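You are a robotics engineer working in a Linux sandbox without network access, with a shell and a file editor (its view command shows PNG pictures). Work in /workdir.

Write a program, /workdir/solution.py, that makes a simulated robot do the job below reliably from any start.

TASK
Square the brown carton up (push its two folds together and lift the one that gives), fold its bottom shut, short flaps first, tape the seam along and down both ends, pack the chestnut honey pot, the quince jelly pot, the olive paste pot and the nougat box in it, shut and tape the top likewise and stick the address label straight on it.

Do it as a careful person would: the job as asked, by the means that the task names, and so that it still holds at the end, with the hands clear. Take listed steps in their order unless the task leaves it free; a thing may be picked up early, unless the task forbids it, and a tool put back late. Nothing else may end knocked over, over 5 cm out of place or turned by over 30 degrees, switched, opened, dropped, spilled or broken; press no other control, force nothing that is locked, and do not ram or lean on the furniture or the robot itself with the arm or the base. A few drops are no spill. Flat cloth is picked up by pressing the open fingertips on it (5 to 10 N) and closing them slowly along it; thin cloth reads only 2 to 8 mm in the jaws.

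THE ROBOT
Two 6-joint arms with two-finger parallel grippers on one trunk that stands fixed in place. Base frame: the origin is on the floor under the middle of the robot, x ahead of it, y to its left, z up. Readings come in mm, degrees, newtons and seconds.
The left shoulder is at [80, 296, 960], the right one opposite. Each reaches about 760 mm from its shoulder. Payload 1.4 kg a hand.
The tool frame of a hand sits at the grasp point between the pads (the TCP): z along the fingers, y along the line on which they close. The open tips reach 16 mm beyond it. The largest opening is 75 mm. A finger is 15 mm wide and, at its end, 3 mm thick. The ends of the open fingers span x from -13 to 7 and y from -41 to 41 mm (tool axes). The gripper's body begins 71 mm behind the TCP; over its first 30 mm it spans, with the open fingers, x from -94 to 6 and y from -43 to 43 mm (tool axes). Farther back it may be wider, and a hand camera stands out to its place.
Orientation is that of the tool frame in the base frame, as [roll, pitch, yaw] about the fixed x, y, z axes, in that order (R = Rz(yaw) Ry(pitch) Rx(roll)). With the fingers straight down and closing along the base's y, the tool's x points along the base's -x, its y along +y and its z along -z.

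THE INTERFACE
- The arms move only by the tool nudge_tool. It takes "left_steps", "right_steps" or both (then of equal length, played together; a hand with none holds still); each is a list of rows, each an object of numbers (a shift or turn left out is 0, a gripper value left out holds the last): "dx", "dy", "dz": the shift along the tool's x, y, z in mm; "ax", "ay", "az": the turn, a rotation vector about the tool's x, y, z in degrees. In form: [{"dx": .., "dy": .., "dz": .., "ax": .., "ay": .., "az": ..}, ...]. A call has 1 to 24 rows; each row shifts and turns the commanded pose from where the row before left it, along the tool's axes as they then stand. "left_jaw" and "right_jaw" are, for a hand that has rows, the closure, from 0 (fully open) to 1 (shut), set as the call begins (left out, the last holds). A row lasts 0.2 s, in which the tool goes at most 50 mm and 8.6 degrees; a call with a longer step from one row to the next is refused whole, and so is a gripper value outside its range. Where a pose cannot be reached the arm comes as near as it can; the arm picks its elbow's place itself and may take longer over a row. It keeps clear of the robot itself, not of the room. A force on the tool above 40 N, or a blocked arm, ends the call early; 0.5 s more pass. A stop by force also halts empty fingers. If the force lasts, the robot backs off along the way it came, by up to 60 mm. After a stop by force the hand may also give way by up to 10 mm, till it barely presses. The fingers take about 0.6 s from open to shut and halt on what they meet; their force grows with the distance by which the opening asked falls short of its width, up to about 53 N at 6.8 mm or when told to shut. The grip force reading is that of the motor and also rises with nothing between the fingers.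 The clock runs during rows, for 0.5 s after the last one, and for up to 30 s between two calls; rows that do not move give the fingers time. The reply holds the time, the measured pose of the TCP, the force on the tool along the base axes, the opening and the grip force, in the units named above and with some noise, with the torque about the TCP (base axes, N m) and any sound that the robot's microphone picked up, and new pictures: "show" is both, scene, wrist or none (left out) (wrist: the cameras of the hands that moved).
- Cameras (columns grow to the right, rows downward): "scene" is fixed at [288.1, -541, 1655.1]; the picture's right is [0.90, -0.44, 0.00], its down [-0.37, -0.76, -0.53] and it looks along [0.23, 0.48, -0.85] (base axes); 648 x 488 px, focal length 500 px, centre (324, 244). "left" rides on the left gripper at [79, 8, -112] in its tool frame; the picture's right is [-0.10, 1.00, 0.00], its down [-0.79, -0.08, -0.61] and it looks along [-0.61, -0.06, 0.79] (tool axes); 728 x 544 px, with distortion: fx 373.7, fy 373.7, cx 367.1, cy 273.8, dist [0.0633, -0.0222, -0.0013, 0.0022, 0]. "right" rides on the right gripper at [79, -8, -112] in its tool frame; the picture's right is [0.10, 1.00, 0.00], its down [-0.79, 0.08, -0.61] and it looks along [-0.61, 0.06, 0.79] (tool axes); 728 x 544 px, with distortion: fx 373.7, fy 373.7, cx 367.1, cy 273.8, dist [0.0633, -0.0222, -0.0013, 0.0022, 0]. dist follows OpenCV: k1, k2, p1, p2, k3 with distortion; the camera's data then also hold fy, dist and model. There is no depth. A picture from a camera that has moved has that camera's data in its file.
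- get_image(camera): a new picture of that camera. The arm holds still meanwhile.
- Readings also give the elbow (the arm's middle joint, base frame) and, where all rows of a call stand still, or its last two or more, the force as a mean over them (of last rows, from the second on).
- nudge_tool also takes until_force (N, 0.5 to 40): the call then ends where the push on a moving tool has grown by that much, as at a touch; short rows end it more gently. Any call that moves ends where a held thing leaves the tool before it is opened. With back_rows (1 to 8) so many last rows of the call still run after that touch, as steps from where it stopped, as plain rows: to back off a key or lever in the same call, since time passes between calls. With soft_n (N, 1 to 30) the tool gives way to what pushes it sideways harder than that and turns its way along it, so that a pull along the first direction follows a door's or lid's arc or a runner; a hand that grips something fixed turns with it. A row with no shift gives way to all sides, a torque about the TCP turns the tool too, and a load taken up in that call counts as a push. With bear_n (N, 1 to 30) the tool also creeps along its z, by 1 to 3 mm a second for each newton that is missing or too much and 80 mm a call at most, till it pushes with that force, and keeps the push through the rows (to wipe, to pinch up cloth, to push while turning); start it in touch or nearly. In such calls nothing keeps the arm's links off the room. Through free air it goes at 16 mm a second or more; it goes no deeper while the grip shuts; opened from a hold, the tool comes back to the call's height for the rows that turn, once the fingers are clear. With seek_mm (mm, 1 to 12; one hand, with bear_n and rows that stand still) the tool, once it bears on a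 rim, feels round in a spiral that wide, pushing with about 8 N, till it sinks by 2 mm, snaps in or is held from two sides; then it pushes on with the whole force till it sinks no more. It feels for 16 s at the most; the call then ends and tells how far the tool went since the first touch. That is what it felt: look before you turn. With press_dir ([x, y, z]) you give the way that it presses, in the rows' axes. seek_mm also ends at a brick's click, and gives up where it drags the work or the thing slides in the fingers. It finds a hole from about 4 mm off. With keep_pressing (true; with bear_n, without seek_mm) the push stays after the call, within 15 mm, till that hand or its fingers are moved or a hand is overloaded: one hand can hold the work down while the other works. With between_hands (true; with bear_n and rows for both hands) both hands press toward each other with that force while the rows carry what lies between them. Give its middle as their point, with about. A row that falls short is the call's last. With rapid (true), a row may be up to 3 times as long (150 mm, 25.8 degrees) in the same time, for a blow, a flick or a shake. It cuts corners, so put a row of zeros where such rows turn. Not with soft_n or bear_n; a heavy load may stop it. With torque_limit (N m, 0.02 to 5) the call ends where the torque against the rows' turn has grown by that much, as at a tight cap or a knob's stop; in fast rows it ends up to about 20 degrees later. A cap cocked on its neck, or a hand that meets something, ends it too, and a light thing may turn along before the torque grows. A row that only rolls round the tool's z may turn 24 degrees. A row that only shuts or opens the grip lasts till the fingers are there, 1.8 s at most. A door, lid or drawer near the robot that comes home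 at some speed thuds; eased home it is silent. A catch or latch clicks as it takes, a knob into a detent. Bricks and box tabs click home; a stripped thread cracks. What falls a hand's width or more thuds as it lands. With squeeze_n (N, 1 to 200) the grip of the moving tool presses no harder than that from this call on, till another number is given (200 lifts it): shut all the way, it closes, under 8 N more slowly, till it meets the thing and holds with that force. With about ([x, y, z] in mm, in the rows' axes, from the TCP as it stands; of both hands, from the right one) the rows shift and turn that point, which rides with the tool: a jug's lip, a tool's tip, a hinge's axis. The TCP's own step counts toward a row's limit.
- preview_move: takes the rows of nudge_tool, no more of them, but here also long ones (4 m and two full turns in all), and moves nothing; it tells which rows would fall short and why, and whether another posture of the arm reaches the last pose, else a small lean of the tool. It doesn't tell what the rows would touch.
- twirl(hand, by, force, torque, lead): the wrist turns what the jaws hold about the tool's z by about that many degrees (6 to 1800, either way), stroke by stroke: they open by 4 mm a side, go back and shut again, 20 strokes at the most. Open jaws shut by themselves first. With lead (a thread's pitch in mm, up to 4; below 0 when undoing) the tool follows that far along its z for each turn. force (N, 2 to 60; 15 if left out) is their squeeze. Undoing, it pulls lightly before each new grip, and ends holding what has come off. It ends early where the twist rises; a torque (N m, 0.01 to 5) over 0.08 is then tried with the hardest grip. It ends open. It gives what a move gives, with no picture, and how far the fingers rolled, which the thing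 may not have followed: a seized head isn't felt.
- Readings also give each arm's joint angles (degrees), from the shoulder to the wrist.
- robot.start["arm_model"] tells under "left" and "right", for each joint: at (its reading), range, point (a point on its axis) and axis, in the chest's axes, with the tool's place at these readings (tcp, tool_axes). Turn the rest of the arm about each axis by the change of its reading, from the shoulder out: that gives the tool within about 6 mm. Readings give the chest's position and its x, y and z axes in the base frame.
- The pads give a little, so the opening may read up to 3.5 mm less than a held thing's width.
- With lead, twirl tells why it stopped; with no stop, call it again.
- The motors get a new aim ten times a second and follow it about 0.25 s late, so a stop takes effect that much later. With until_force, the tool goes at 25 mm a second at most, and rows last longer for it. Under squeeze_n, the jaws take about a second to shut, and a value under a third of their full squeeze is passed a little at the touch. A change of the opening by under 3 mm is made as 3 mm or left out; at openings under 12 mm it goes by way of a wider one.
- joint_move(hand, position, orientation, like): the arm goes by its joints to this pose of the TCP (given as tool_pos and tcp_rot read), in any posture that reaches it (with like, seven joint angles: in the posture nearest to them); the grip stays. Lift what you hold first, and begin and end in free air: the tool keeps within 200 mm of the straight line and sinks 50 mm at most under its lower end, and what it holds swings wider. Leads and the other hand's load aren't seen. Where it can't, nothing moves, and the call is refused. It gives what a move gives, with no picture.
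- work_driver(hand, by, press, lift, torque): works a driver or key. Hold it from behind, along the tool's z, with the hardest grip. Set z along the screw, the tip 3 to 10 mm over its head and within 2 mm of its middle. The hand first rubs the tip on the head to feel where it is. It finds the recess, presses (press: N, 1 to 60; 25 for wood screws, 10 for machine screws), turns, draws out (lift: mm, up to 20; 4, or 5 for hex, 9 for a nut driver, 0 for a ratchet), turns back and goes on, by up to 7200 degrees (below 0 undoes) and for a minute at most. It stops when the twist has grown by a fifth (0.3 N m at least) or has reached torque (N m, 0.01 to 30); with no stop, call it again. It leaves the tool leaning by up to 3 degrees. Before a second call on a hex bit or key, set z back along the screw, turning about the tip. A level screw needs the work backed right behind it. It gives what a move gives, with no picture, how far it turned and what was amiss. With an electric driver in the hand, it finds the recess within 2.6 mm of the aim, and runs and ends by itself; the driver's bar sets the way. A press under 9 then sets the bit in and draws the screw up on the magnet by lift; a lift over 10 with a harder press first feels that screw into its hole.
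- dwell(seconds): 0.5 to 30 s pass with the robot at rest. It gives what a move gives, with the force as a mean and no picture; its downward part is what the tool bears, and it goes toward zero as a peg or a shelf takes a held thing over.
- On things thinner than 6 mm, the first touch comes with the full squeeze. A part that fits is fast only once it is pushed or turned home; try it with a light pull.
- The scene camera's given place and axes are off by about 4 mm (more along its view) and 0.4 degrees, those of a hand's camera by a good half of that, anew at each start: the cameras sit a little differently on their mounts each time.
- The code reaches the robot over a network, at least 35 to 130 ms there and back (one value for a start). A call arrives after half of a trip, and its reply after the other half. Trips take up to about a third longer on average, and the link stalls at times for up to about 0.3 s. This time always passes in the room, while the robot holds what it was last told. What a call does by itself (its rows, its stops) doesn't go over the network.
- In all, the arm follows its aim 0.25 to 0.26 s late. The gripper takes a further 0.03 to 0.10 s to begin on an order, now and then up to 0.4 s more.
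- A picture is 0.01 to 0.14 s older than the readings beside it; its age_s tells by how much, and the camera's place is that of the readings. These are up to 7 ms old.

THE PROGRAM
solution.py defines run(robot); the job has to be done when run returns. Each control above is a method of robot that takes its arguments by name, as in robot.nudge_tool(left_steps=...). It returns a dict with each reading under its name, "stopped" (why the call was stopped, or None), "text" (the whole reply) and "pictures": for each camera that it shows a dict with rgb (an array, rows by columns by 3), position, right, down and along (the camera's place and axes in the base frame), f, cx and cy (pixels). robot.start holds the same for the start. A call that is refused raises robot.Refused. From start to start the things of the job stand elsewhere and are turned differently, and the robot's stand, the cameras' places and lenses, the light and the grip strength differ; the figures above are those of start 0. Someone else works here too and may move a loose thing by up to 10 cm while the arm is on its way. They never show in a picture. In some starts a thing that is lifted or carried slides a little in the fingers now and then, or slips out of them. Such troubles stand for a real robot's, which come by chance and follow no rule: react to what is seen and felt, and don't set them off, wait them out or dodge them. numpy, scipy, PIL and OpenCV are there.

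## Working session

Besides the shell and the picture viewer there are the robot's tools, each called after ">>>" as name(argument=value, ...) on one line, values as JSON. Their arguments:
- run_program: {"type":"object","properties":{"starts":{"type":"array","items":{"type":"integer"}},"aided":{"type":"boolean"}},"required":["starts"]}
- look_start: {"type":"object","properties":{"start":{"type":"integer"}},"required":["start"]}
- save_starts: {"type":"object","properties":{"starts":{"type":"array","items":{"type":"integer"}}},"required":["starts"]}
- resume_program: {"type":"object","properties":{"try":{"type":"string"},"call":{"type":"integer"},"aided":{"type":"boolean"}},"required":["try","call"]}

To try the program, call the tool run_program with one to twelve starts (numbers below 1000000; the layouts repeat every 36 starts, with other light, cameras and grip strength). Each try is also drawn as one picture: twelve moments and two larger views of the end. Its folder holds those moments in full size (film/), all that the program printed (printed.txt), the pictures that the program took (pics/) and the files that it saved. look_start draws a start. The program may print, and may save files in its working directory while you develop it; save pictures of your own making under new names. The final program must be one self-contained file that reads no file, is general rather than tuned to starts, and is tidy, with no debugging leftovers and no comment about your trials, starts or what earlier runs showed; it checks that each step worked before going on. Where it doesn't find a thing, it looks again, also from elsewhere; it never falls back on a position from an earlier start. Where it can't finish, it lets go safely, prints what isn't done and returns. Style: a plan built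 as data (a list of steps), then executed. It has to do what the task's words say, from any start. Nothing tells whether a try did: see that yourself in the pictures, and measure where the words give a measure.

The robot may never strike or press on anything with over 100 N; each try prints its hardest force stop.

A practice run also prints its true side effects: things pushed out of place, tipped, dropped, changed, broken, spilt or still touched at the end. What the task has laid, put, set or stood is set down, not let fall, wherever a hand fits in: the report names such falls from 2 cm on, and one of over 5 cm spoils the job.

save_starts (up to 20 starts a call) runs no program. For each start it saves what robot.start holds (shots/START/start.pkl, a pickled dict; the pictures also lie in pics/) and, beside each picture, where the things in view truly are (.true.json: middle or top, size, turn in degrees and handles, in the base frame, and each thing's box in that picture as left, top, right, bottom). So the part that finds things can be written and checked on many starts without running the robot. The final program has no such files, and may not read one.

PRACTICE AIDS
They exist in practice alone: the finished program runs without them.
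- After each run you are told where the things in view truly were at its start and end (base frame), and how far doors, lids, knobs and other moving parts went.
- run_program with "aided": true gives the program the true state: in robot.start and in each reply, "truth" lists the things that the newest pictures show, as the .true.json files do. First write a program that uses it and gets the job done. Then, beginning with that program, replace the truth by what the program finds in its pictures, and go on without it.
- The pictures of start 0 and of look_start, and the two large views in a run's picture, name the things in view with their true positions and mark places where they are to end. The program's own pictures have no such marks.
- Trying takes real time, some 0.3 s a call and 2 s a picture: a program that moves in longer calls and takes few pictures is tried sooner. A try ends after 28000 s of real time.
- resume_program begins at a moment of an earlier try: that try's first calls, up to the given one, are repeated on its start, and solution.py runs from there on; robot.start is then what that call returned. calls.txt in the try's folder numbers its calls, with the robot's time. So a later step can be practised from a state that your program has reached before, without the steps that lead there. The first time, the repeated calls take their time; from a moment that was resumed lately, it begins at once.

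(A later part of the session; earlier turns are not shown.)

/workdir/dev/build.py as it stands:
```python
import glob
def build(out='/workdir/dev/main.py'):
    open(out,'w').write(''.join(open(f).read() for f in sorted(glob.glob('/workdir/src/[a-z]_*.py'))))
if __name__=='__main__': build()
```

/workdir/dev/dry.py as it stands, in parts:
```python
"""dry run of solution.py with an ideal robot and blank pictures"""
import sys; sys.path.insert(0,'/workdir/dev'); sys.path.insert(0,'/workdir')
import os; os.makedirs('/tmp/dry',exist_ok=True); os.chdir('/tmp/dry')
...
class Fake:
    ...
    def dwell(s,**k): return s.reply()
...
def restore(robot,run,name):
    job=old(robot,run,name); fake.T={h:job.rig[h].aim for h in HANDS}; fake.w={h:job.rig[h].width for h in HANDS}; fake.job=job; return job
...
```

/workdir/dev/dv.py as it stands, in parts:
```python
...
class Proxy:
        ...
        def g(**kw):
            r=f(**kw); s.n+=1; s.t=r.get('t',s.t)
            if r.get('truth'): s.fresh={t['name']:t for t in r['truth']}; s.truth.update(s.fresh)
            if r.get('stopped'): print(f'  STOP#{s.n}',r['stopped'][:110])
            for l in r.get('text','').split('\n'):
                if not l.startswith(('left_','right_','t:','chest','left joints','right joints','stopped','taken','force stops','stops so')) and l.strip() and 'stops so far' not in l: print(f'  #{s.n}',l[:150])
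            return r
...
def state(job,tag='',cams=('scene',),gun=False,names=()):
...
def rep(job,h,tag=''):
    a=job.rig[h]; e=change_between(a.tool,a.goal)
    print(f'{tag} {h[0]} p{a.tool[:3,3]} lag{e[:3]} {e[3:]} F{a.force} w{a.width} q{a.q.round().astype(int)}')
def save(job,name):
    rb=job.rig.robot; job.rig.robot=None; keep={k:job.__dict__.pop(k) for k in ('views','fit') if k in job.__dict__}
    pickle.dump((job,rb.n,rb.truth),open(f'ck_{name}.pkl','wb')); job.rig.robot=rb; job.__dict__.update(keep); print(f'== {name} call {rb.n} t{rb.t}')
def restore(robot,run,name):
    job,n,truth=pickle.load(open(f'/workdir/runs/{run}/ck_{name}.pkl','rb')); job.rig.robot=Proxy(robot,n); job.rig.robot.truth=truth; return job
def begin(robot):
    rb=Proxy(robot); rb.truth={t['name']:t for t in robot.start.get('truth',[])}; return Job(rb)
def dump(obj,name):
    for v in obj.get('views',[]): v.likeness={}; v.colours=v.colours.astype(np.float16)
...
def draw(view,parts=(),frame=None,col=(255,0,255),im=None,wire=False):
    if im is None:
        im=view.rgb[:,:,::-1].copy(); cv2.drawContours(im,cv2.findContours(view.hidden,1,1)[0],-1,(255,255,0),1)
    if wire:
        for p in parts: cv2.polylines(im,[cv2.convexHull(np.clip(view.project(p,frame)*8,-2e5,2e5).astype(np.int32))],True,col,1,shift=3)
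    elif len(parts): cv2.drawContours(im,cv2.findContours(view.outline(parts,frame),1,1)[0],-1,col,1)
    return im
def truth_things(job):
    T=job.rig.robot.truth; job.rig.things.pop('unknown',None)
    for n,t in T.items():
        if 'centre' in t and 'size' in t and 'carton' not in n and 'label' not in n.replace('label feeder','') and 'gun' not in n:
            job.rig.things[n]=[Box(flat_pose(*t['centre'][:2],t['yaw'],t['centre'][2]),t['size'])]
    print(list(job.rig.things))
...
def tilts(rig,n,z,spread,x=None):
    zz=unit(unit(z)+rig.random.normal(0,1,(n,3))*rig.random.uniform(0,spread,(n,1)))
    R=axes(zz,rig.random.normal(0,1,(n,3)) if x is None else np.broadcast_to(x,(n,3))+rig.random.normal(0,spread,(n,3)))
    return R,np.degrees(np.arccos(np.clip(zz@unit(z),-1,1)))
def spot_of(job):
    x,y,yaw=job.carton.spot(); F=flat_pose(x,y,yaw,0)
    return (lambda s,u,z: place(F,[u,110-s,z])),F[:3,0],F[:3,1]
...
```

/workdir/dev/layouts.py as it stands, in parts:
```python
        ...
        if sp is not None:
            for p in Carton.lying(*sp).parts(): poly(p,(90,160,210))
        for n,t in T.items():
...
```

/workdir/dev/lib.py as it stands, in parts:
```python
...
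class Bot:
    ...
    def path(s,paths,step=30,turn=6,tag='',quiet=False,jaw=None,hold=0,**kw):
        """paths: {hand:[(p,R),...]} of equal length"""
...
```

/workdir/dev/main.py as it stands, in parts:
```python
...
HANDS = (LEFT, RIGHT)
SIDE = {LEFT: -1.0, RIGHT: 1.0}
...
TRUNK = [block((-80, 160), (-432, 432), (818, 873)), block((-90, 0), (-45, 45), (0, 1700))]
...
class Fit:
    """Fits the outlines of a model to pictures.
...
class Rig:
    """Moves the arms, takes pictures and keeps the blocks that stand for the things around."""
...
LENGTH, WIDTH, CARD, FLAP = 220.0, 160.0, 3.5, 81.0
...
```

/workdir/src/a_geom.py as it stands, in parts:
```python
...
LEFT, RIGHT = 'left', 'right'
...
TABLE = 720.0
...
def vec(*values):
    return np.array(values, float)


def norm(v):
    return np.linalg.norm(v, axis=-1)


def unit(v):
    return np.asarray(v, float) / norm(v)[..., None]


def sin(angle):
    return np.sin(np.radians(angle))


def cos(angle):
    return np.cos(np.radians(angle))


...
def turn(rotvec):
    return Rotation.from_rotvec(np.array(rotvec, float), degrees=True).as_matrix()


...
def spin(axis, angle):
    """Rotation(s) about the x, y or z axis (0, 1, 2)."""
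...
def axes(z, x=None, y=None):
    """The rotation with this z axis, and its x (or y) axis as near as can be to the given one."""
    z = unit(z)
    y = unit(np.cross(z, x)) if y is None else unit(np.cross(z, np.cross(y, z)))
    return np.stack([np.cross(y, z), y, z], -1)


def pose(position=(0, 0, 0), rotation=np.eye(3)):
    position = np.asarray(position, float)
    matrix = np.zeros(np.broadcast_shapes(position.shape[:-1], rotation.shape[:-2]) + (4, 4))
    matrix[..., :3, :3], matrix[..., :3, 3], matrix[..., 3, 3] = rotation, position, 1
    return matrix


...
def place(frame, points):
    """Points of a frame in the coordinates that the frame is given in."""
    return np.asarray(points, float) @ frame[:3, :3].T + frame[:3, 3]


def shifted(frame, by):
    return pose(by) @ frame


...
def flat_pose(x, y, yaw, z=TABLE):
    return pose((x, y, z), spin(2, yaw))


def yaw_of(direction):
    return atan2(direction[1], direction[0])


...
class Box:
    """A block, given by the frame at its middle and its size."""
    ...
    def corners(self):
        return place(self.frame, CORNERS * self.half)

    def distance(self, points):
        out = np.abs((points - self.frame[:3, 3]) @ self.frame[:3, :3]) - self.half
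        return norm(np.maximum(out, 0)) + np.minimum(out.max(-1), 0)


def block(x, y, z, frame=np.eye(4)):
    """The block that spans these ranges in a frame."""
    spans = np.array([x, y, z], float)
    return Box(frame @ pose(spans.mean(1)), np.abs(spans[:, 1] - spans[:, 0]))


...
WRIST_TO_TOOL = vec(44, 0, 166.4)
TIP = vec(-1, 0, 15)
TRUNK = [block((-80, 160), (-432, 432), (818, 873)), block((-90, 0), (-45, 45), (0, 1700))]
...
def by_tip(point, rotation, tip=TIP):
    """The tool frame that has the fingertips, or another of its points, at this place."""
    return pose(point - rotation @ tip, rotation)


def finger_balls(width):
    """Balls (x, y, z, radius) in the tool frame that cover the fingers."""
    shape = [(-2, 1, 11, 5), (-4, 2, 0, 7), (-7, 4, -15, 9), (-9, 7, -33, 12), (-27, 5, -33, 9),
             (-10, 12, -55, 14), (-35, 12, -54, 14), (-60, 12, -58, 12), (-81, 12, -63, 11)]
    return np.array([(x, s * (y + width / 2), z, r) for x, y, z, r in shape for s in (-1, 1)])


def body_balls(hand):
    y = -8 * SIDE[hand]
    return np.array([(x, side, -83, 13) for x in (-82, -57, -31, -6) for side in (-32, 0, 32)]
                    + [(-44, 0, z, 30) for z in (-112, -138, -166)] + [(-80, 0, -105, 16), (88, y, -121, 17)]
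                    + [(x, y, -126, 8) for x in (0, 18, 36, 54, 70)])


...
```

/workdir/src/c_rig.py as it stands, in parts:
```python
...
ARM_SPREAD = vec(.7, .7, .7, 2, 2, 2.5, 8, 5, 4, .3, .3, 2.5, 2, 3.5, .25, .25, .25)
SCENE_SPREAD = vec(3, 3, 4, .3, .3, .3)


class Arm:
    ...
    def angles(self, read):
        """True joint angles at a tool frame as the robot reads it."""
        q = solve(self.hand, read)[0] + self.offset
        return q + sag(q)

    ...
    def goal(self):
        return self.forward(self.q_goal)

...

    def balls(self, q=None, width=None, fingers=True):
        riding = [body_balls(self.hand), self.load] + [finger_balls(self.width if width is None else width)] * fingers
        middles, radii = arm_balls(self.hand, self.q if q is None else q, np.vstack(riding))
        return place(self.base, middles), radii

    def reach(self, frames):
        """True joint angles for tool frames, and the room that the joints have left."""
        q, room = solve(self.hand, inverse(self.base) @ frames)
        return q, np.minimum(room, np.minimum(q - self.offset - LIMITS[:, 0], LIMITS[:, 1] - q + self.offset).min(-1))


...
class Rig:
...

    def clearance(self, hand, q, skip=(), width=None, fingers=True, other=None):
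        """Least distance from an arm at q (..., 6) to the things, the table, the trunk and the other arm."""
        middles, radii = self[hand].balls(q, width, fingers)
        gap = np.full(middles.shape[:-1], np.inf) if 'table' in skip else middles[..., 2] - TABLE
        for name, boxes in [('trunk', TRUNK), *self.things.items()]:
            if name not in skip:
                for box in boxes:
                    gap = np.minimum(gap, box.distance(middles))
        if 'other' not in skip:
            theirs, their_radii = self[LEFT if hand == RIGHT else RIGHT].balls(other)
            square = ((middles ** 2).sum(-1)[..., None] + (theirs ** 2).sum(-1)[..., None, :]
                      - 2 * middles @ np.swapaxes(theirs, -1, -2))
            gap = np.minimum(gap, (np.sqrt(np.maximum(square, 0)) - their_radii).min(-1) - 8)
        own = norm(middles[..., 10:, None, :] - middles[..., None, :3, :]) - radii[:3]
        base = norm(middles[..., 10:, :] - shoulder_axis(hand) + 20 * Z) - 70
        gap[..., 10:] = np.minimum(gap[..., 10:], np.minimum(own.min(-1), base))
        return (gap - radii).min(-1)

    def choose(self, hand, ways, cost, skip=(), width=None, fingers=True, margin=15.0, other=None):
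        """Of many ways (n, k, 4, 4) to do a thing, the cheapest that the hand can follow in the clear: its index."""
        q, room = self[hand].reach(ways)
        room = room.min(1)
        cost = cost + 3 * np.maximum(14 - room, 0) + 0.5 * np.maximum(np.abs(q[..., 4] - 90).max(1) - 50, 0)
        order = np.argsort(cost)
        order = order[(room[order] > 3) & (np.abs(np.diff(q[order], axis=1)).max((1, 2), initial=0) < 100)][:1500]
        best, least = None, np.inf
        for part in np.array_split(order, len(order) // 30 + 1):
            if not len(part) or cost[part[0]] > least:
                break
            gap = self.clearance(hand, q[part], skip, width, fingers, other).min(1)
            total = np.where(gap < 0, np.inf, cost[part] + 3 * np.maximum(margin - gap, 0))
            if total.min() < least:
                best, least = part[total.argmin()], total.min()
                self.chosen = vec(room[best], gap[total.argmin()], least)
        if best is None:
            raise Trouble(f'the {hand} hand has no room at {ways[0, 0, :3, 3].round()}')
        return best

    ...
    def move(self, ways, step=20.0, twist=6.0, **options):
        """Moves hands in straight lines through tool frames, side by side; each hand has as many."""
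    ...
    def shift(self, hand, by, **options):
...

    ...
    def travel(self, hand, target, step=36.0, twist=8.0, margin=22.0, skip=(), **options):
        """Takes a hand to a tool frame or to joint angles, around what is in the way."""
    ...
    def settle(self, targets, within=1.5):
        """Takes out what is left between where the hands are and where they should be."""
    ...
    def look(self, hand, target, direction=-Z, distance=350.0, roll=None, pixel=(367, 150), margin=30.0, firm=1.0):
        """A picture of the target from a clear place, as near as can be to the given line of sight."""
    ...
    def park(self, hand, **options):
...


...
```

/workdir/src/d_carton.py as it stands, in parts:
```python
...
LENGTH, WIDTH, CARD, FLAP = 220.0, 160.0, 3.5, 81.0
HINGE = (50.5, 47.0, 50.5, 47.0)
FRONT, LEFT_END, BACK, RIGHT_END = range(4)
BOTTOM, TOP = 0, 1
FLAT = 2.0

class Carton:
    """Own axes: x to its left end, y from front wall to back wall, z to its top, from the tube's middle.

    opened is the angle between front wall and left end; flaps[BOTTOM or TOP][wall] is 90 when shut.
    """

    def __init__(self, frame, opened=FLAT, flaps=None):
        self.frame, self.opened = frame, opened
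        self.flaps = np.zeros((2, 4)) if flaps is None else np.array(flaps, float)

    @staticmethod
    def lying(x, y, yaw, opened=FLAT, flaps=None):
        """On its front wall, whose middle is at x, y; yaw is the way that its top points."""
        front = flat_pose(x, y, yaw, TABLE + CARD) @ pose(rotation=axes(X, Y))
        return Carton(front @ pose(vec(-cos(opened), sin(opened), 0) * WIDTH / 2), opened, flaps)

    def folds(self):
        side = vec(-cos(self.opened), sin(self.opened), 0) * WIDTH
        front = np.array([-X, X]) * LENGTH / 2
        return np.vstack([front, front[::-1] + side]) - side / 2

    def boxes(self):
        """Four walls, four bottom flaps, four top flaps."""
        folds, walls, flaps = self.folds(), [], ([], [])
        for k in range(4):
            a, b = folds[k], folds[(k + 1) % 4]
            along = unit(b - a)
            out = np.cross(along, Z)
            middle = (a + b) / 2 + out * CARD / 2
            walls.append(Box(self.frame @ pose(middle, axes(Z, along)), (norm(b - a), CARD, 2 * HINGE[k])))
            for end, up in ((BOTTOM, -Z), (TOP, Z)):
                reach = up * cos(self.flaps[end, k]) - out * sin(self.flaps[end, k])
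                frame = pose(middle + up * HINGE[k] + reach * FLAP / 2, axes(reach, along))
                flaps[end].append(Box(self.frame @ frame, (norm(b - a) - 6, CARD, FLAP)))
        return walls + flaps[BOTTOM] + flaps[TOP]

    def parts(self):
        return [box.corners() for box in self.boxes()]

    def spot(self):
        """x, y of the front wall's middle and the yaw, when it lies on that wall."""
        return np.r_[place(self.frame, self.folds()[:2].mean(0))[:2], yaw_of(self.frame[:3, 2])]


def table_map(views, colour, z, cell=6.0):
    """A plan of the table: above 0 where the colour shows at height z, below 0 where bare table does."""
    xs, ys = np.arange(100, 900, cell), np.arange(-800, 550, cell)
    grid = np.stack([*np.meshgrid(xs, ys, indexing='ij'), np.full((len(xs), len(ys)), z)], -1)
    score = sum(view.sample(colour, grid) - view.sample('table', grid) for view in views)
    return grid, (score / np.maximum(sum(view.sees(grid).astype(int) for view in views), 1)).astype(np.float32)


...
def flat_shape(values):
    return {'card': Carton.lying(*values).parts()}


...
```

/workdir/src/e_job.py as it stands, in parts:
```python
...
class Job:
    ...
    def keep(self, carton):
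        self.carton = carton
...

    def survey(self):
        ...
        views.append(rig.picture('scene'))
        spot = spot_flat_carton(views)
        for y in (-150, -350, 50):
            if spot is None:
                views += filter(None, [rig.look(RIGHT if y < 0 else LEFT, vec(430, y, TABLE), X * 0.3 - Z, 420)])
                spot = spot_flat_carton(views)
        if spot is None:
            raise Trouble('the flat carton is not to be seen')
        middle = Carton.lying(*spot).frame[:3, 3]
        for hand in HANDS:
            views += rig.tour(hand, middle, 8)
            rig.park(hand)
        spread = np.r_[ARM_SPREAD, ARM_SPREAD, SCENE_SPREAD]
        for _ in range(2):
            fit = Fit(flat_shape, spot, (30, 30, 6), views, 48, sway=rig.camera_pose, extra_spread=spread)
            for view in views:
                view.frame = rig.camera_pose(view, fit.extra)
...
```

View /workdir/v/a.png

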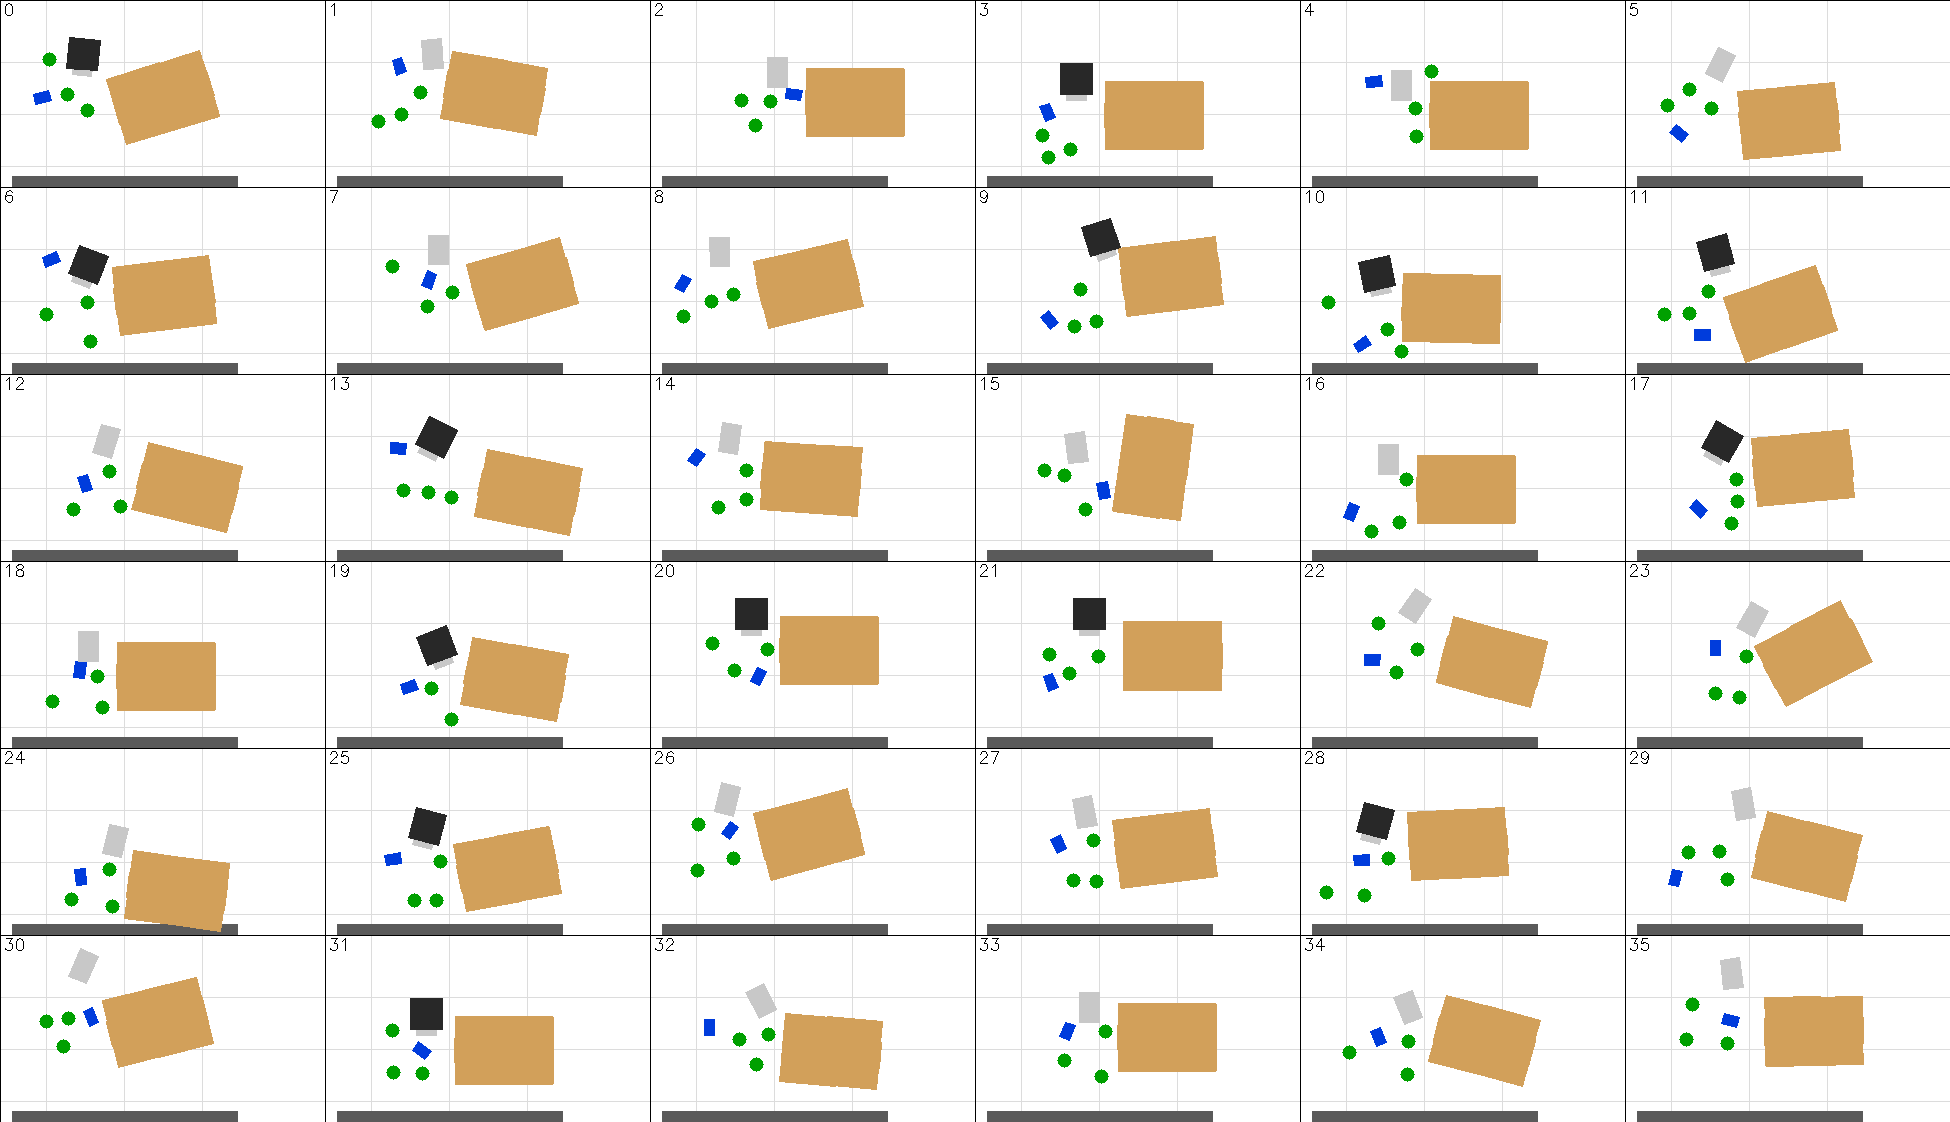

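```bash
cd /workdir; python - <<'E'
import re
def sub(f,a,b):
    s=open(f).read(); assert s.count(a)==1,(f,a,s.count(a)); open(f,'w').write(s.replace(a,b))
sub('src/a_geom.py','''        out = np.abs((points - self.frame[:3, 3]) @ self.frame[:3, :3]) - self.half
''','''        out = np.abs((points - self.frame[..., None, :3, 3]) @ self.frame[..., :3, :3]) - self.half
''')
sub('src/a_geom.py','''def block(x, y, z''','''def in_turn(states):
    """Blocks that have a frame for each moment, from a list of blocks for each moment."""
    return [Box(np.array([box.frame for box in same]), 2 * same[0].half) for same in zip(*states)]


def block(x, y, z''')
sub('src/a_geom.py','TIP = vec(-1, 0, 15)','TIP, TIP_RADIUS = vec(-2, 0, 11), 5.0')
sub('src/a_geom.py','''    return pose(point - rotation @ tip, rotation)''','''    return pose(point - (rotation @ np.asarray(tip, float)[..., None])[..., 0], rotation)''')
sub('src/c_rig.py','''    def balls(self, q=None, width=None, fingers=True):
        riding = [body_balls(self.hand), self.load] + [finger_balls(self.width if width is None else width)] * fingers
''','''    def balls(self, q=None, width=None):
        riding = [body_balls(self.hand), self.load, finger_balls(self.width if width is None else width)]
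''')
sub('src/c_rig.py','''    def clearance(self, hand, q, skip=(), width=None, fingers=True, other=None):
        """Least distance from an arm at q (..., 6) to the things, the table, the trunk and the other arm."""
        middles, radii = self[hand].balls(q, width, fingers)
        gap = np.full(middles.shape[:-1], np.inf) if 'table' in skip else middles[..., 2] - TABLE
''','''    def clearance(self, hand, q, skip=(), width=None, work=None, other=None):
        """Least distance from an arm at q (..., 6) to the things, the table, the trunk and the other arm.

        work: blocks that the fingertips may touch; then they may touch the table too.
        """
        middles, radii = self[hand].balls(q, width)
        gap = middles[..., 2] - TABLE
        if work is not None:
            for box in work:
                gap = np.minimum(gap, box.distance(middles))
            gap[..., -len(MAY_TOUCH):] += MAY_TOUCH
''')
sub('src/c_rig.py','skip=(), width=None, fingers=True, margin=15.0','skip=(), width=None, work=None, margin=15.0')
sub('src/c_rig.py','q[part], skip, width, fingers, other','q[part], skip, width, work, other')
sub('src/c_rig.py','''SCENE_SPREAD = vec(3, 3, 4, .3, .3, .3)
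''','''SCENE_SPREAD = vec(3, 3, 4, .3, .3, .3)
MAY_TOUCH = np.repeat([24, 14, 8, 3, 3, 0, 0, 0, 0], 2)
''')
s=open('src/d_carton.py').read()
a=s.index('class Carton'); b=s.index('    def folds')
s=s[:a]+'''class Carton:
    """Own axes: x to its left end, y from front wall to back wall, z to its top, from the tube's middle.

    spot: x, y and yaw on the table. Lying on its front wall, its top points the way of the yaw, and from
    there it is tipped about its long axis: by 90 it stands on its head, by 270 upright. opened is the
    angle between front wall and left end. flaps[BOTTOM or TOP][wall] is 90 when shut.
    """

    def __init__(self, spot, opened=FLAT, tipped=0.0, flaps=np.zeros((2, 4)), lift=0.0):
        self.spot, self.opened, self.tipped, self.lift = np.array(spot, float), opened, tipped, lift
        self.flaps = np.array(flaps, float)
        end = HINGE[FRONT] + (FLAP if sin(tipped) > 0 else CARD / 2)
        height = abs(cos(tipped)) * (CARD + sin(opened) * WIDTH / 2) + abs(sin(tipped)) * end
        self.frame = (flat_pose(*spot, TABLE + height + lift) @ pose(rotation=spin(1, tipped) @ axes(X, Y))
                      @ pose(-cos(opened) * WIDTH / 2 * X))
        self.ahead, self.left = spin(2, spot[2]).T[:2]

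    def changed(self, **changes):
        return Carton(**{key: getattr(self, key) for key in ('spot', 'opened', 'tipped', 'flaps', 'lift')} | changes)

    def folded(self, end, angles):
        """The carton with the flaps of some walls at other angles."""
        flaps = self.flaps.copy()
        flaps[end, list(angles)] = list(angles.values())
        return self.changed(flaps=flaps)

    def on_flap(self, end, wall, out, along=0.0, off=0.0):
        """A point so far out from a flap's hinge, along it from the middle, and off its outer face."""
        frame = self.boxes()[4 + 4 * end + wall].frame
        return place(frame, [along, (off + CARD / 2) * (-1 if end == TOP else 1), out - FLAP / 2])

'''+s[b:]
a=s.index('    def spot(self)'); b=s.index('def table_map')
s=s[:a].rstrip()+'\n\n\n'+s[b:]
s=s.replace("Carton.lying(*values)","Carton(values)")
open('src/d_carton.py','w').write(s)
s=open('src/e_job.py').read().replace("Carton.lying(*spot)","Carton(spot)")
s+='''
    def measure(self, views, guess=None, shift=15.0, shear=1.0, flaps=1.0, reach=24):
        """Fits the carton to pictures; shift, shear and flaps tell how far it may be off the guess."""
        guess = guess or self.carton

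        def carton(values):
            return guess.changed(spot=values[:3], opened=values[3], flaps=values[4:].reshape(2, 4))
        spread = np.r_[shift, shift, shift / 3, shear, np.broadcast_to(flaps, (2, 4)).ravel()]
        screens = [box.corners() for name, boxes in self.rig.things.items() if name != 'carton' for box in boxes]
        self.fit = Fit(lambda values: {'card': carton(values).parts()},
                       np.r_[guess.spot, guess.opened, guess.flaps.ravel()], spread, views, reach, screens)
        self.keep(carton(self.fit.values))
        return self.fit.quality
'''
open('src/e_job.py','w').write(s)
s=open('dev/dv.py').read()
s=s.replace("x,y,yaw=job.carton.spot();","x,y,yaw=job.carton.spot;")
s=s.replace("job.rig.robot.truth=truth; return job","""job.rig.robot.truth=truth
    c=job.carton
    if c is not None and 'tipped' not in c.__dict__: job.keep(Carton(np.r_[place(c.frame,c.folds()[:2].mean(0))[:2],yaw_of(c.frame[:3,2])],c.opened))
    return job""")
s+='''def cs(job,tag=''):
    c=job.carton; print(f'{tag} fit {c.spot} o{c.opened:.0f} B{c.flaps[0].round().astype(int)} T{c.flaps[1].round().astype(int)} q{job.fit.quality:.2f}/{job.fit.matched}')
def sheet(job,views,name,parts=None,scale=.6,cols=3):
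    ims=[cv2.resize(draw(v,job.carton.parts() if parts is None else parts,wire=True),(int(728*scale),int(544*scale)),interpolation=cv2.INTER_AREA) for v in views]
    ims+=[ims[0]*0]*(-len(ims)%min(cols,len(ims))); cv2.imwrite(name,np.vstack([np.hstack(ims[i:i+cols]) for i in range(0,len(ims),cols)]))
'''
open('dev/dv.py','w').write(s)
s=open('dev/layouts.py').read().replace("Carton.lying(*sp)","Carton(sp)"); open('dev/layouts.py','w').write(s)
E
python dev/build.py; cat > solution.py <<'E'
import sys; sys.path.insert(0,'/workdir/dev')
from dv import *
def run(robot):
    job=restore(robot,'030_start5','raised'); rig=job.rig
    P,t,l=spot_of(job); rig.robot.dwell(seconds=5)
    G=rig[RIGHT].goal
    rig.move({RIGHT:[shifted(G,-l*160*cos(phi)+Z*(160*sin(phi)-160)) for phi in (75,60,45,35)]},step=8); rig.shift(RIGHT,-l*30)
    job.keep(job.carton.changed(opened=48))
    vs=[rig.look(RIGHT,P(250,-60,780),unit(t+l*.3-Z*1.2),330)]+state(job,'rest'); job.measure(vs,shear=10); cs(job)
    P,t,l=spot_of(job)
    rig.shift(LEFT,Z*22); rig.shift(LEFT,t*15); rig.shift(LEFT,-Z*24,step=4); rep(job,LEFT,'pin'); save(job,'repin')
    c=job.carton; n=6000
    states=[c.changed(opened=o).folded(BOTTOM,{RIGHT_END:f}) for o,f in ((c.opened,0),(c.opened,0),(65,0),(78,2),(88,5),(90,20),(90,40),(90,60),(90,80),(90,100))]
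    pts=np.array([s.on_flap(BOTTOM,RIGHT_END,50,a,TIP_RADIUS+(15 if k==0 else 0)) for k,(s,a) in enumerate(zip(states,(50,50,40,30,20,10,0,-10,-10,-10)))]); print(pts[[0,4,-1]])
    R0,a0=tilts(rig,n,l+t*.3-Z*.6,.6); d=rig.random.normal(0,18,(n,3))
    R=np.stack([turn(d*k)@R0 for k in np.linspace(0,1,len(pts))],1); W=by_tip(pts,R)
    k=rig.choose(RIGHT,W,.2*a0+.1*norm(d),skip=('carton',),width=0,work=in_turn([s.boxes() for s in states]),margin=10); W=W[k]; print(rig.chosen,W[0,:3,2].round(2)*100,W[-1,:3,2]*100)
    rig.travel(RIGHT,W[0],jaws={RIGHT:0},margin=15); rig.settle({RIGHT:W[0]})
    for k in range(1,len(W)):
        rig.move({RIGHT:W[k]},step=6)
        if k>2: rep(job,RIGHT); state(job,str(k))
    rig.robot.dwell(seconds=5); save(job,'flap1')
    rig.shift(RIGHT,-t*50-l*20,step=6); rig.shift(RIGHT,-t*30-l*50); state(job,'free'); rig.robot.dwell(seconds=10); state(job,'later'); save(job,'propped')
E
python dev/dry.py 2>&1 | tail -12
```

```text
[[ 356.3 -235.1  730.1]
 [ 353.3 -203.9  783.3]
 [ 401.  -144.9  813.5]]
Traceback (most recent call last):
  File "/workdir/dev/dry.py", line 35, in <module>
    import solution; t=time.time(); solution.run(fake); print('DRY OK',round(time.time()-t,1))
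                                    ~~~~~~~~~~~~^^^^^^
  File "/workdir/solution.py", line 17, in run
    k=rig.choose(RIGHT,W,.2*a0+.1*norm(d),skip=('carton',),width=0,work=in_turn([s.boxes() for s in states]),margin=10); W=W[k]; print(rig.chosen,W[0,:3,2].round(2)*100,W[-1,:3,2]*100)
  File "/workdir/dev/main.py", line 618, in choose
    raise Trouble(f'the {hand} hand has no room at {ways[0, 0, :3, 3].round()}')
main.Trouble: the right hand has no room at [ 351. -242.  737.]
```

```bash
cd /workdir; sed -i 's/RIGHT_END,50,a,/RIGHT_END,50,-a,/' solution.py; python dev/dry.py 2>&1 | tail -4
```

```text
    k=rig.choose(RIGHT,W,.2*a0+.1*norm(d),skip=('carton',),width=0,work=in_turn([s.boxes() for s in states]),margin=10); W=W[k]; print(rig.chosen,W[0,:3,2].round(2)*100,W[-1,:3,2]*100)
  File "/workdir/dev/main.py", line 618, in choose
    raise Trouble(f'the {hand} hand has no room at {ways[0, 0, :3, 3].round()}')
main.Trouble: the right hand has no room at [ 356. -309.  811.]
```

```bash
cd /workdir; cat >> dev/dv.py <<'E'
def why(rig,hand,ways,cost=0,skip=(),width=None,work=None,margin=0,other=None):
    q,room=rig[hand].reach(ways); ok=np.where(room.min(1)>3)[0]; print(' WHY',hand,'reach',len(ok),'of',len(q),'per pt',(room>3).sum(0))
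    if not len(ok): k=room.min(1).argmax(); print('  best room',room[k],q[k,room[k].argmin()]); return
    ok=ok[:1200]; g=np.concatenate([rig.clearance(hand,q[p],skip,width,work,other) for p in np.array_split(ok,len(ok)//40+1)]); print('  clear per pt',(g>0).sum(0))
    k=ok[g.min(1).argmax()]; m,r=rig[hand].balls(q[k],width); out=[]
    for n,bs in [('trunk',TRUNK),*rig.things.items(),('work',work or [])]:
        if n in skip: continue
        for i,b in enumerate(bs):
            d=b.distance(m)-r
            if n=='work': d[...,-18:]+=MAY_TOUCH
            j=np.unravel_index(d.argmin(),d.shape); out.append((round(float(d.min())),n,i,'pt',int(j[0]),'ball',int(j[1])))
    o=rig[LEFT if hand==RIGHT else RIGHT].balls(other); d=(norm(m[...,:,None,:]-o[0][...,None,:,:])-o[1]-r[:,None]-8); j=np.unravel_index(d.argmin(),d.shape); out.append((round(float(d.min())),'other',[int(v) for v in j]))
    print('  gaps',g[g.min(1).argmax()],'z',ways[k,0,:3,2]*100,ways[k,-1,:3,2]*100,sorted(out,key=lambda v:v[0])[:3])
_choose=Rig.choose
def _c(s,*a,**k):
    try: return _choose(s,*a,**k)
    except Trouble:
        if VERBOSE[0]: why(s,*a,**k)
        raise
Rig.choose=_c; VERBOSE=[True]
E
python dev/dry.py 2>&1 | grep -v '^ *[~^]\|File\|Traceback' | tail -8
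```

```text
 WHY right reach 1954 of 6000 per pt [3286 3304 3309 3281 3241 3198 3097 2984 2870 2740]
  clear per pt [1052  952 1007 1045  982  769  483  275   54    0]
  gaps [ 9.2 16.3 19.7 21.3 11.6  3.7  0.   2.5  0.8 -3.8] z [  8.3  86.4 -49.7] [ 27.1  91.7 -29.2] [(-4, 'work', 7, 'pt', 9, 'ball', 39), (-1, 'work', 3, 'pt', 9, 'ball', 39), (0, 'other', [6, 38, 12])]
    import solution; t=time.time(); solution.run(fake); print('DRY OK',round(time.time()-t,1))
    k=rig.choose(RIGHT,W,.2*a0+.1*norm(d),skip=('carton',),width=0,work=in_turn([s.boxes() for s in states]),margin=10); W=W[k]; print(rig.chosen,W[0,:3,2].round(2)*100,W[-1,:3,2]*100)
    try: return _choose(s,*a,**k)
    raise Trouble(f'the {hand} hand has no room at {ways[0, 0, :3, 3].round()}')
main.Trouble: the right hand has no room at [ 356. -309.  811.]
```

```bash
cd /workdir; sed -i 's/RIGHT_END,50,-a,/RIGHT_END,58,-a,/; s/(90,100))/(90,94))/; s/d=rig.random.normal(0,18,(n,3))/d=rig.random.normal(0,15,(n,3))-Z*20/' solution.py; python dev/dry.py 2>&1 | grep -v '^ *[~^]\|File\|Traceback' | tail -8
```

```text
 WHY right reach 1606 of 6000 per pt [3304 3338 3345 3297 3227 3060 2886 2798 2741 2681]
  clear per pt [1061  947  990 1019  897  339  157  110   19    0]
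  gaps [ 8.5 14.4 19.2 18.5  6.2  3.4  3.9 11.4 -1.5 -3.3] z [ 17.3  92.7 -33.3] [ 26.7  95.8 -10.6] [(-3, 'work', 3, 'pt', 9, 'ball', 45), (-3, 'work', 7, 'pt', 9, 'ball', 40), (-3, 'other', [9, 26, 10])]
    import solution; t=time.time(); solution.run(fake); print('DRY OK',round(time.time()-t,1))
    k=rig.choose(RIGHT,W,.2*a0+.1*norm(d),skip=('carton',),width=0,work=in_turn([s.boxes() for s in states]),margin=10); W=W[k]; print(rig.chosen,W[0,:3,2].round(2)*100,W[-1,:3,2]*100)
    try: return _choose(s,*a,**k)
    raise Trouble(f'the {hand} hand has no room at {ways[0, 0, :3, 3].round()}')
main.Trouble: the right hand has no room at [ 348. -309.  811.]
```

```bash
cd /workdir; python - <<'E'
s=open('solution.py').read()
a=s.index("    rig.shift(LEFT,Z*22)"); b=s.index("    c=job.carton; n=6000")
s=s[:a]+'''    rig.shift(LEFT,Z*20-t*30); c=job.carton; n=3000
    R,a0=tilts(rig,n,t*.8-l*.5-Z,.4); pts=np.array([P(70,-160,750),P(70,-118,738),P(70,-118,728.5)]); W=by_tip(pts,R[:,None])
    k=rig.choose(LEFT,W,a0,skip=('carton',),width=0,work=c.boxes()+c.changed(opened=90).boxes()); W=W[k]; print(rig.chosen,W[0,:3,2]*100)
    rig.travel(LEFT,W[0],margin=10); rig.move({LEFT:W[1]}); rig.settle({LEFT:W[1]}); rig.shift(LEFT,-Z*20,step=4); rep(job,LEFT,'pin'); save(job,'repin')
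'''+s[b:]
open('solution.py','w').write(s.replace('(90,94)','(90,91)').replace('RIGHT_END,58','RIGHT_END,62'))
E
python dev/dry.py 2>&1 | grep -v '^ *[~^]\|File\|Traceback' | tail -8
```

```text
== repin call 103 t0
[[ 349.9 -302.8  804.4]
 [ 341.4 -205.2  823.3]
 [ 392.3 -133.8  793.5]]
[14.4  9.5 11.6] [ 37.  80. -48.] [ 52.5  67.  -52.5]
== flap1 call 121 t0
== propped call 126 t0
DRY OK 1.6
```

>>> resume_program(try="030_start5", call=93, aided=true)

```text
start 5: the program ran to its end; ended at 195 s after 36 calls; force stops 0; side effects: pacco front bottom is still touched; picture: runs/036_start5/film.png
truly, at the start (base frame, mm): brown carton middle [368.0, -72.0, 722.0], turned -85.0 degrees; chestnut honey pot middle [424.0, 147.0, 753.0], turned -100.0 degrees; brown carton inside top [324.0, -76.0, 803.0], turned -85.0 degrees; quince jelly pot middle [435.0, 317.0, 753.0], turned -91.0 degrees; olive paste pot middle [496.0, 233.0, 753.0], turned 62.0 degrees; nougat box middle [328.0, 273.0, 755.0], turned -130.0 degrees; address label middle [591.0, 113.0, 795.0], turned -116.0 degrees; brown carton left bottom flap middle [279.0, -49.0, 728.0], turned to 0.0 degrees (shut 90.0, open 0.0); brown carton front bottom flap middle [277.0, -79.0, 722.0], turned to 0.0 degrees (shut 90.0, open 0.0); brown carton left wall middle [366.0, -42.0, 728.0], turned to 2.0 degrees (shut 90.0, open 0.0); brown carton left top flap middle [453.0, -35.0, 728.0], turned to 0.0 degrees (shut 90.0, open 0.0); brown carton back bottom flap middle [290.0, -239.0, 731.0], turned to 0.0 degrees (shut 90.0, open 0.0); brown carton front top flap middle [459.0, -65.0, 722.0], turned to 0.0 degrees (shut 90.0, open 0.0); brown carton back wall middle [381.0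, -232.0, 731.0], turned to 178.0 degrees (shut 90.0, open 0.0); brown carton right bottom flap middle [296.0, -269.0, 725.0], turned to -0.0 degrees (shut 90.0, open 0.0); brown carton right wall middle [383.0, -262.0, 725.0], turned to 2.0 degrees (shut 90.0, open 0.0)
truly, at the end (base frame, mm): brown carton middle [472.0, -56.0, 722.0], turned -87.0 degrees; chestnut honey pot middle [424.0, 147.0, 753.0], turned -100.0 degrees; quince jelly pot middle [435.0, 317.0, 753.0], turned -91.0 degrees; olive paste pot middle [496.0, 233.0, 753.0], turned 62.0 degrees; nougat box middle [328.0, 273.0, 755.0], turned -130.0 degrees; address label middle [601.0, 128.0, 795.0], turned -119.0 degrees; brown carton front bottom flap middle [381.0, -60.0, 722.0], turned to -0.0 degrees (shut 90.0, open 0.0); brown carton right bottom flap middle [390.0, -180.0, 803.0], turned to 5.4 degrees (shut 90.0, open 0.0); brown carton left bottom flap middle [380.0, 40.0, 803.0], turned to 0.1 degrees (shut 90.0, open 0.0); brown carton right wall middle [478.0, -179.0, 803.0], turned to 81.4 degrees (shut 90.0, open 0.0); brown carton back bottom flap middle [382.0, -84.0, 884.0], turned to -0.6 degrees (shut 90.0, open 0.0); brown carton back wall middle [473.0, -80.0, 884.0], turned to 98.6 degrees (shut 90.0, open 0.0); brown carton front top flap middle [563.0, -52.0, 722.0], turned to 0.5 degrees (shut 90.0, open 0.0); brown carton right top flap middle [565.0, -175.0, 802.0], turned to -0.0 degrees (shut 90.0, open 0.0); brown carton left top flap middle [554.0, 39.0, 802.0], turned to 12.6 degrees (shut 90.0, open 0.0); brown carton back top flap middle [564.0, -75.0, 887.0], turned to -5.0 degrees (shut 90.0, open 0.0)
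truly, parts that move: brown carton left bottom flap turns from 90 (shut) to 0 (open) degrees: 0 at the start, 0 to 0.1 on the way, 0.1 at the end; brown carton front bottom flap turns from 90 (shut) to 0 (open) degrees: 0 at the start, -8.7 to 1.2 on the way, -0 at the end; brown carton left wall turns from 90 (shut) to 0 (open) degrees: 2 at the start, 2 to 128 on the way, 81.4 at the end; brown carton left top flap turns from 90 (shut) to 0 (open) degrees: 0 at the start, 0 to 12.6 on the way, 12.6 at the end; brown carton back bottom flap turns from 90 (shut) to 0 (open) degrees: 0 at the start, -2.3 to 0 on the way, -0.6 at the end; brown carton front top flap turns from 90 (shut) to 0 (open) degrees: 0 at the start, 0 to 2.4 on the way, 0.5 at the end; brown carton back wall turns from 90 (shut) to 0 (open) degrees: 178 at the start, 52 to 178 on the way, 98.6 at the end; brown carton right bottom flap turns from 90 (shut) to 0 (open) degrees: -0 at the start, -0 to 16.3 on the way, 5.4 at the end
rest #99 | bB-0 fB-0 lB0 rB1 C[453, -69, 722] y-84 t0 lw37 fT0 lT0
 fit [447.6 -69.8   5.6] o37 B[0 0 0 0] T[0 0 0 0] q0.87/76
[48.1  1.3 42.5] [ 63.5 -29.7 -71.3]
pin l p[327.1 -43.8 735.5] lag[ -7.7   4.2 -11.8] [ 0.9  2.5 -0.8] F[-4.1  3.3 10.8] w0.0 q[ 63  44 123 -27 116 -16]
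== repin call 104 t153.5
[[ 361.5 -307.7  782.2]
 [ 350.2 -196.5  823.3]
 [ 400.1 -124.3  793.5]]
[12.8  6.4 24.5] [ 36.  80. -48.] [ 51.5  67.9 -52.3]
 r p[ 346.5 -227.6  831.2] lag[0.3 1.6 5. ] [ 1.7 -0.1  0. ] F[ 0.6 -3.2 -3.7] w0.0 q[-19  24 147  -6  32  51]
3 #111 | bB-1 fB-0 lB0 rB5 C[461, -66, 722] y-86 t0 lw73 fT1 rT-0
 r p[ 344.2 -203.3  830.2] lag[ 0.1 -0.2 -0.4] [-0.   0.3 -0.5] F[-0.6 -2.8  3.1] w0.0 q[-14  25 153 -22  33  64]
4 #113 | bB-1 fB-0 lB0 rB6 C[461, -66, 722] y-86 t0 lw86 fT1 rT-0
 r p[ 342.9 -183.4  819.6] lag[ 1.2 -0.1  0.4] [-0.   0.1 -0.4] F[-1.5 -4.1  2.2] w0.0 q[ -9  29 157 -38  37  76]
5 #115 | bB-1 fB-0 lB0 rB9 C[461, -66, 722] y-86 t0 lw95 fT1 rT-0
 r p[ 351.4 -164.3  809.6] lag[-0.7  1.6  0.6] [ 0.1  0.1 -0.1] F[-1.5 -6.1  4.2] w0.0 q[ -3  34 158 -51  41  86]
6 #117 | bB-1 fB-1 lB0 rB12 C[461, -67, 722] y-87 t1 lw106 fT1 rT-0
 r p[ 358.5 -144.6  800.8] lag[ 5.5 -0.9 -0.5] [-0.4 -0.5 -1.2] F[ -7.2 -11.1   7.2] w0.0 q[  2  38 157 -58  45  95]
7 #119 | bB-1 fB-6 lB0 rB14 C[459, -70, 724] y-88 t2 lw122 fT2 rT-0
 r p[ 365.3 -132.1  798.1] lag[17.1 -1.8  2.3] [-0.9 -2.2 -3.6] F[-14.  -15.7   7.1] w0.0 q[  4  39 154 -55  46  98]
8 #121 | bB-1 fB-8 lB0 rB15 C[464, -65, 728] y-88 t2 lw127 fT1 rT-0
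 r p[ 371.2 -125.9  798. ] lag[22.5 -4.5  2.5] [-1.7 -2.9 -4.9] F[-17.  -16.7   9.7] w0.0 q[  6  39 153 -55  46 102]
9 #123 | bB-1 fB-9 lB0 rB16 C[469, -59, 729] y-88 t2 lw128 fT1 rT-0
== flap1 call 124 t180.5
free #127 | bB-1 fB-0 lB0 rB5 C[472, -56, 722] y-87 t0 lw81 fT0 rT-0
later #129 | bB-1 fB-0 lB0 rB5 C[472, -56, 722] y-87 t0 lw81 fT0 rT-0
== propped call 129 t194.8
```

```bash
cd /workdir; cat >> src/e_job.py <<'E'

    def grasps_on_end(self, hand, count=5000, opening=56.0):
        """Frames, in the carton's axes, of a hand whose two fingertips lie on an end wall, and their slants."""
        random, end = self.rig.random, -SIDE[hand] * (1 if cos(self.carton.spot[2]) > 0 else -1)
        slant, around = random.uniform(20, 62, count), random.uniform(-180, 180, count)
        across = spin(0, around) @ Y
        way = -end * X * cos(slant)[:, None] + np.cross(X, across) * sin(slant)[:, None]
        rotation = axes(way, y=across * random.choice([-1, 1], (count, 1)))
        return by_tip(end * X * (LENGTH / 2 + CARD + TIP_RADIUS), rotation), slant, end * X

    def plan_turn(self, goal, lift=20.0):
        start = self.carton.changed(opened=90.0)
        shares = np.r_[0, np.linspace(0, 1, 7), 1]
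        states = [start.changed(spot=start.spot + share * (goal.spot - start.spot), lift=lift * (0 < k < len(shares) - 1),
                                tipped=start.tipped + share * (goal.tipped - start.tipped)) for k, share in enumerate(shares)]
        states = states[:1] + states + states[-1:]
        frames, work, ways = np.array([state.frame for state in states]), in_turn([s.boxes() for s in states]), {}
        for hand in HANDS:
            grasps, slant, out = self.grasps_on_end(hand)
            off = pose(np.outer([20] + [0] * (len(states) - 2) + [20], out))
            options = frames @ off @ grasps[:, None]
            ways[hand] = options[self.rig.choose(hand, options, 0.3 * slant, ('carton', 'other'), 56, work)]
            print(hand, self.rig.chosen, ways[hand][0, :3, 2] * 100, ways[hand][-1, :3, 2] * 100)
        return states, ways
E
python dev/build.py; cat > solution.py <<'E'
import sys; sys.path.insert(0,'/workdir/dev')
from dv import *
def run(robot):
    job=restore(robot,'036_start5','propped'); rig=job.rig; truth_things(job)
    P,t,l=spot_of(job); rig.shift(LEFT,Z*25-t*50)
    job.keep(job.carton.changed(opened=82,spot=job.carton.spot+vec(18,12,-2)))
    rig.park(LEFT)
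    vs=[rig.look(RIGHT,P(110,-60,800),unit(t+l*.5-Z*1.2),380)]+state(job,'rest'); job.measure(vs,shear=6,flaps=3); cs(job); save(job,'lying')
    c=job.carton; goal=c.changed(spot=(400,-90,0),tipped=90,opened=90)
    states,W=job.plan_turn(goal)
    for h in HANDS: rig.travel(h,W[h][0],jaws={h:56},margin=15)
    rig.settle({h:W[h][0] for h in HANDS})
    inward=lambda h,k:unit(W[h][1,:3,3]-W[h][0,:3,3]) if k<3 else unit(W[h][-2,:3,3]-W[h][-1,:3,3])
    def at(k,pre): 
        m=states[k].frame[:3,0]; return {h:shifted(W[h][k],m*SIDE[h]*pre) for h in HANDS}
    for k,pre in ((1,0),(1,6),(1,12),(2,12),(4,12),(6,12),(8,12),(9,12),(10,0)):
        rig.move(at(k,pre) if k<3 or k>8 else {h:[at(j,pre)[h] for j in (k-1,k)] for h in HANDS},step=8,twist=4)
        for h in HANDS: rep(job,h)
        state(job,f'{k} {pre}')
    job.keep(states[-1])
    for h in HANDS: rig.park(h)
    vs=[rig.look(RIGHT,job.carton.frame[:3,3],unit(X*.3+Y*.5-Z),420)]+state(job,'up'); job.measure(vs,shear=6,flaps=3); cs(job); save(job,'standing'); sheet(job,vs,'a.png')
E
python dev/dry.py 2>&1 | grep -v '^ *[~^]\|File\|Traceback' | tail -8
```

```text
['carton', 'chestnut honey pot', 'quince jelly pot', 'olive paste pot', 'nougat box', 'label feeder', 'gun']
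 fit [465.6 -57.8   3.6] o82 B[0 0 0 0] T[0 0 0 0] q1.00/100
== lying call 134 t0
left [14.2  2.3 55.7] [ 46.  -80.9 -36.6] [-36.6 -83.6 -40.8]
right [14.3 21.6 18.2] [ 56.7  79.4 -22.1] [-22.1  75.6 -61.6]
 fit [400. -90.   0.] o90 B[0 0 0 0] T[0 0 0 0] q1.00/100
== standing call 159 t0
DRY OK 0.7
```

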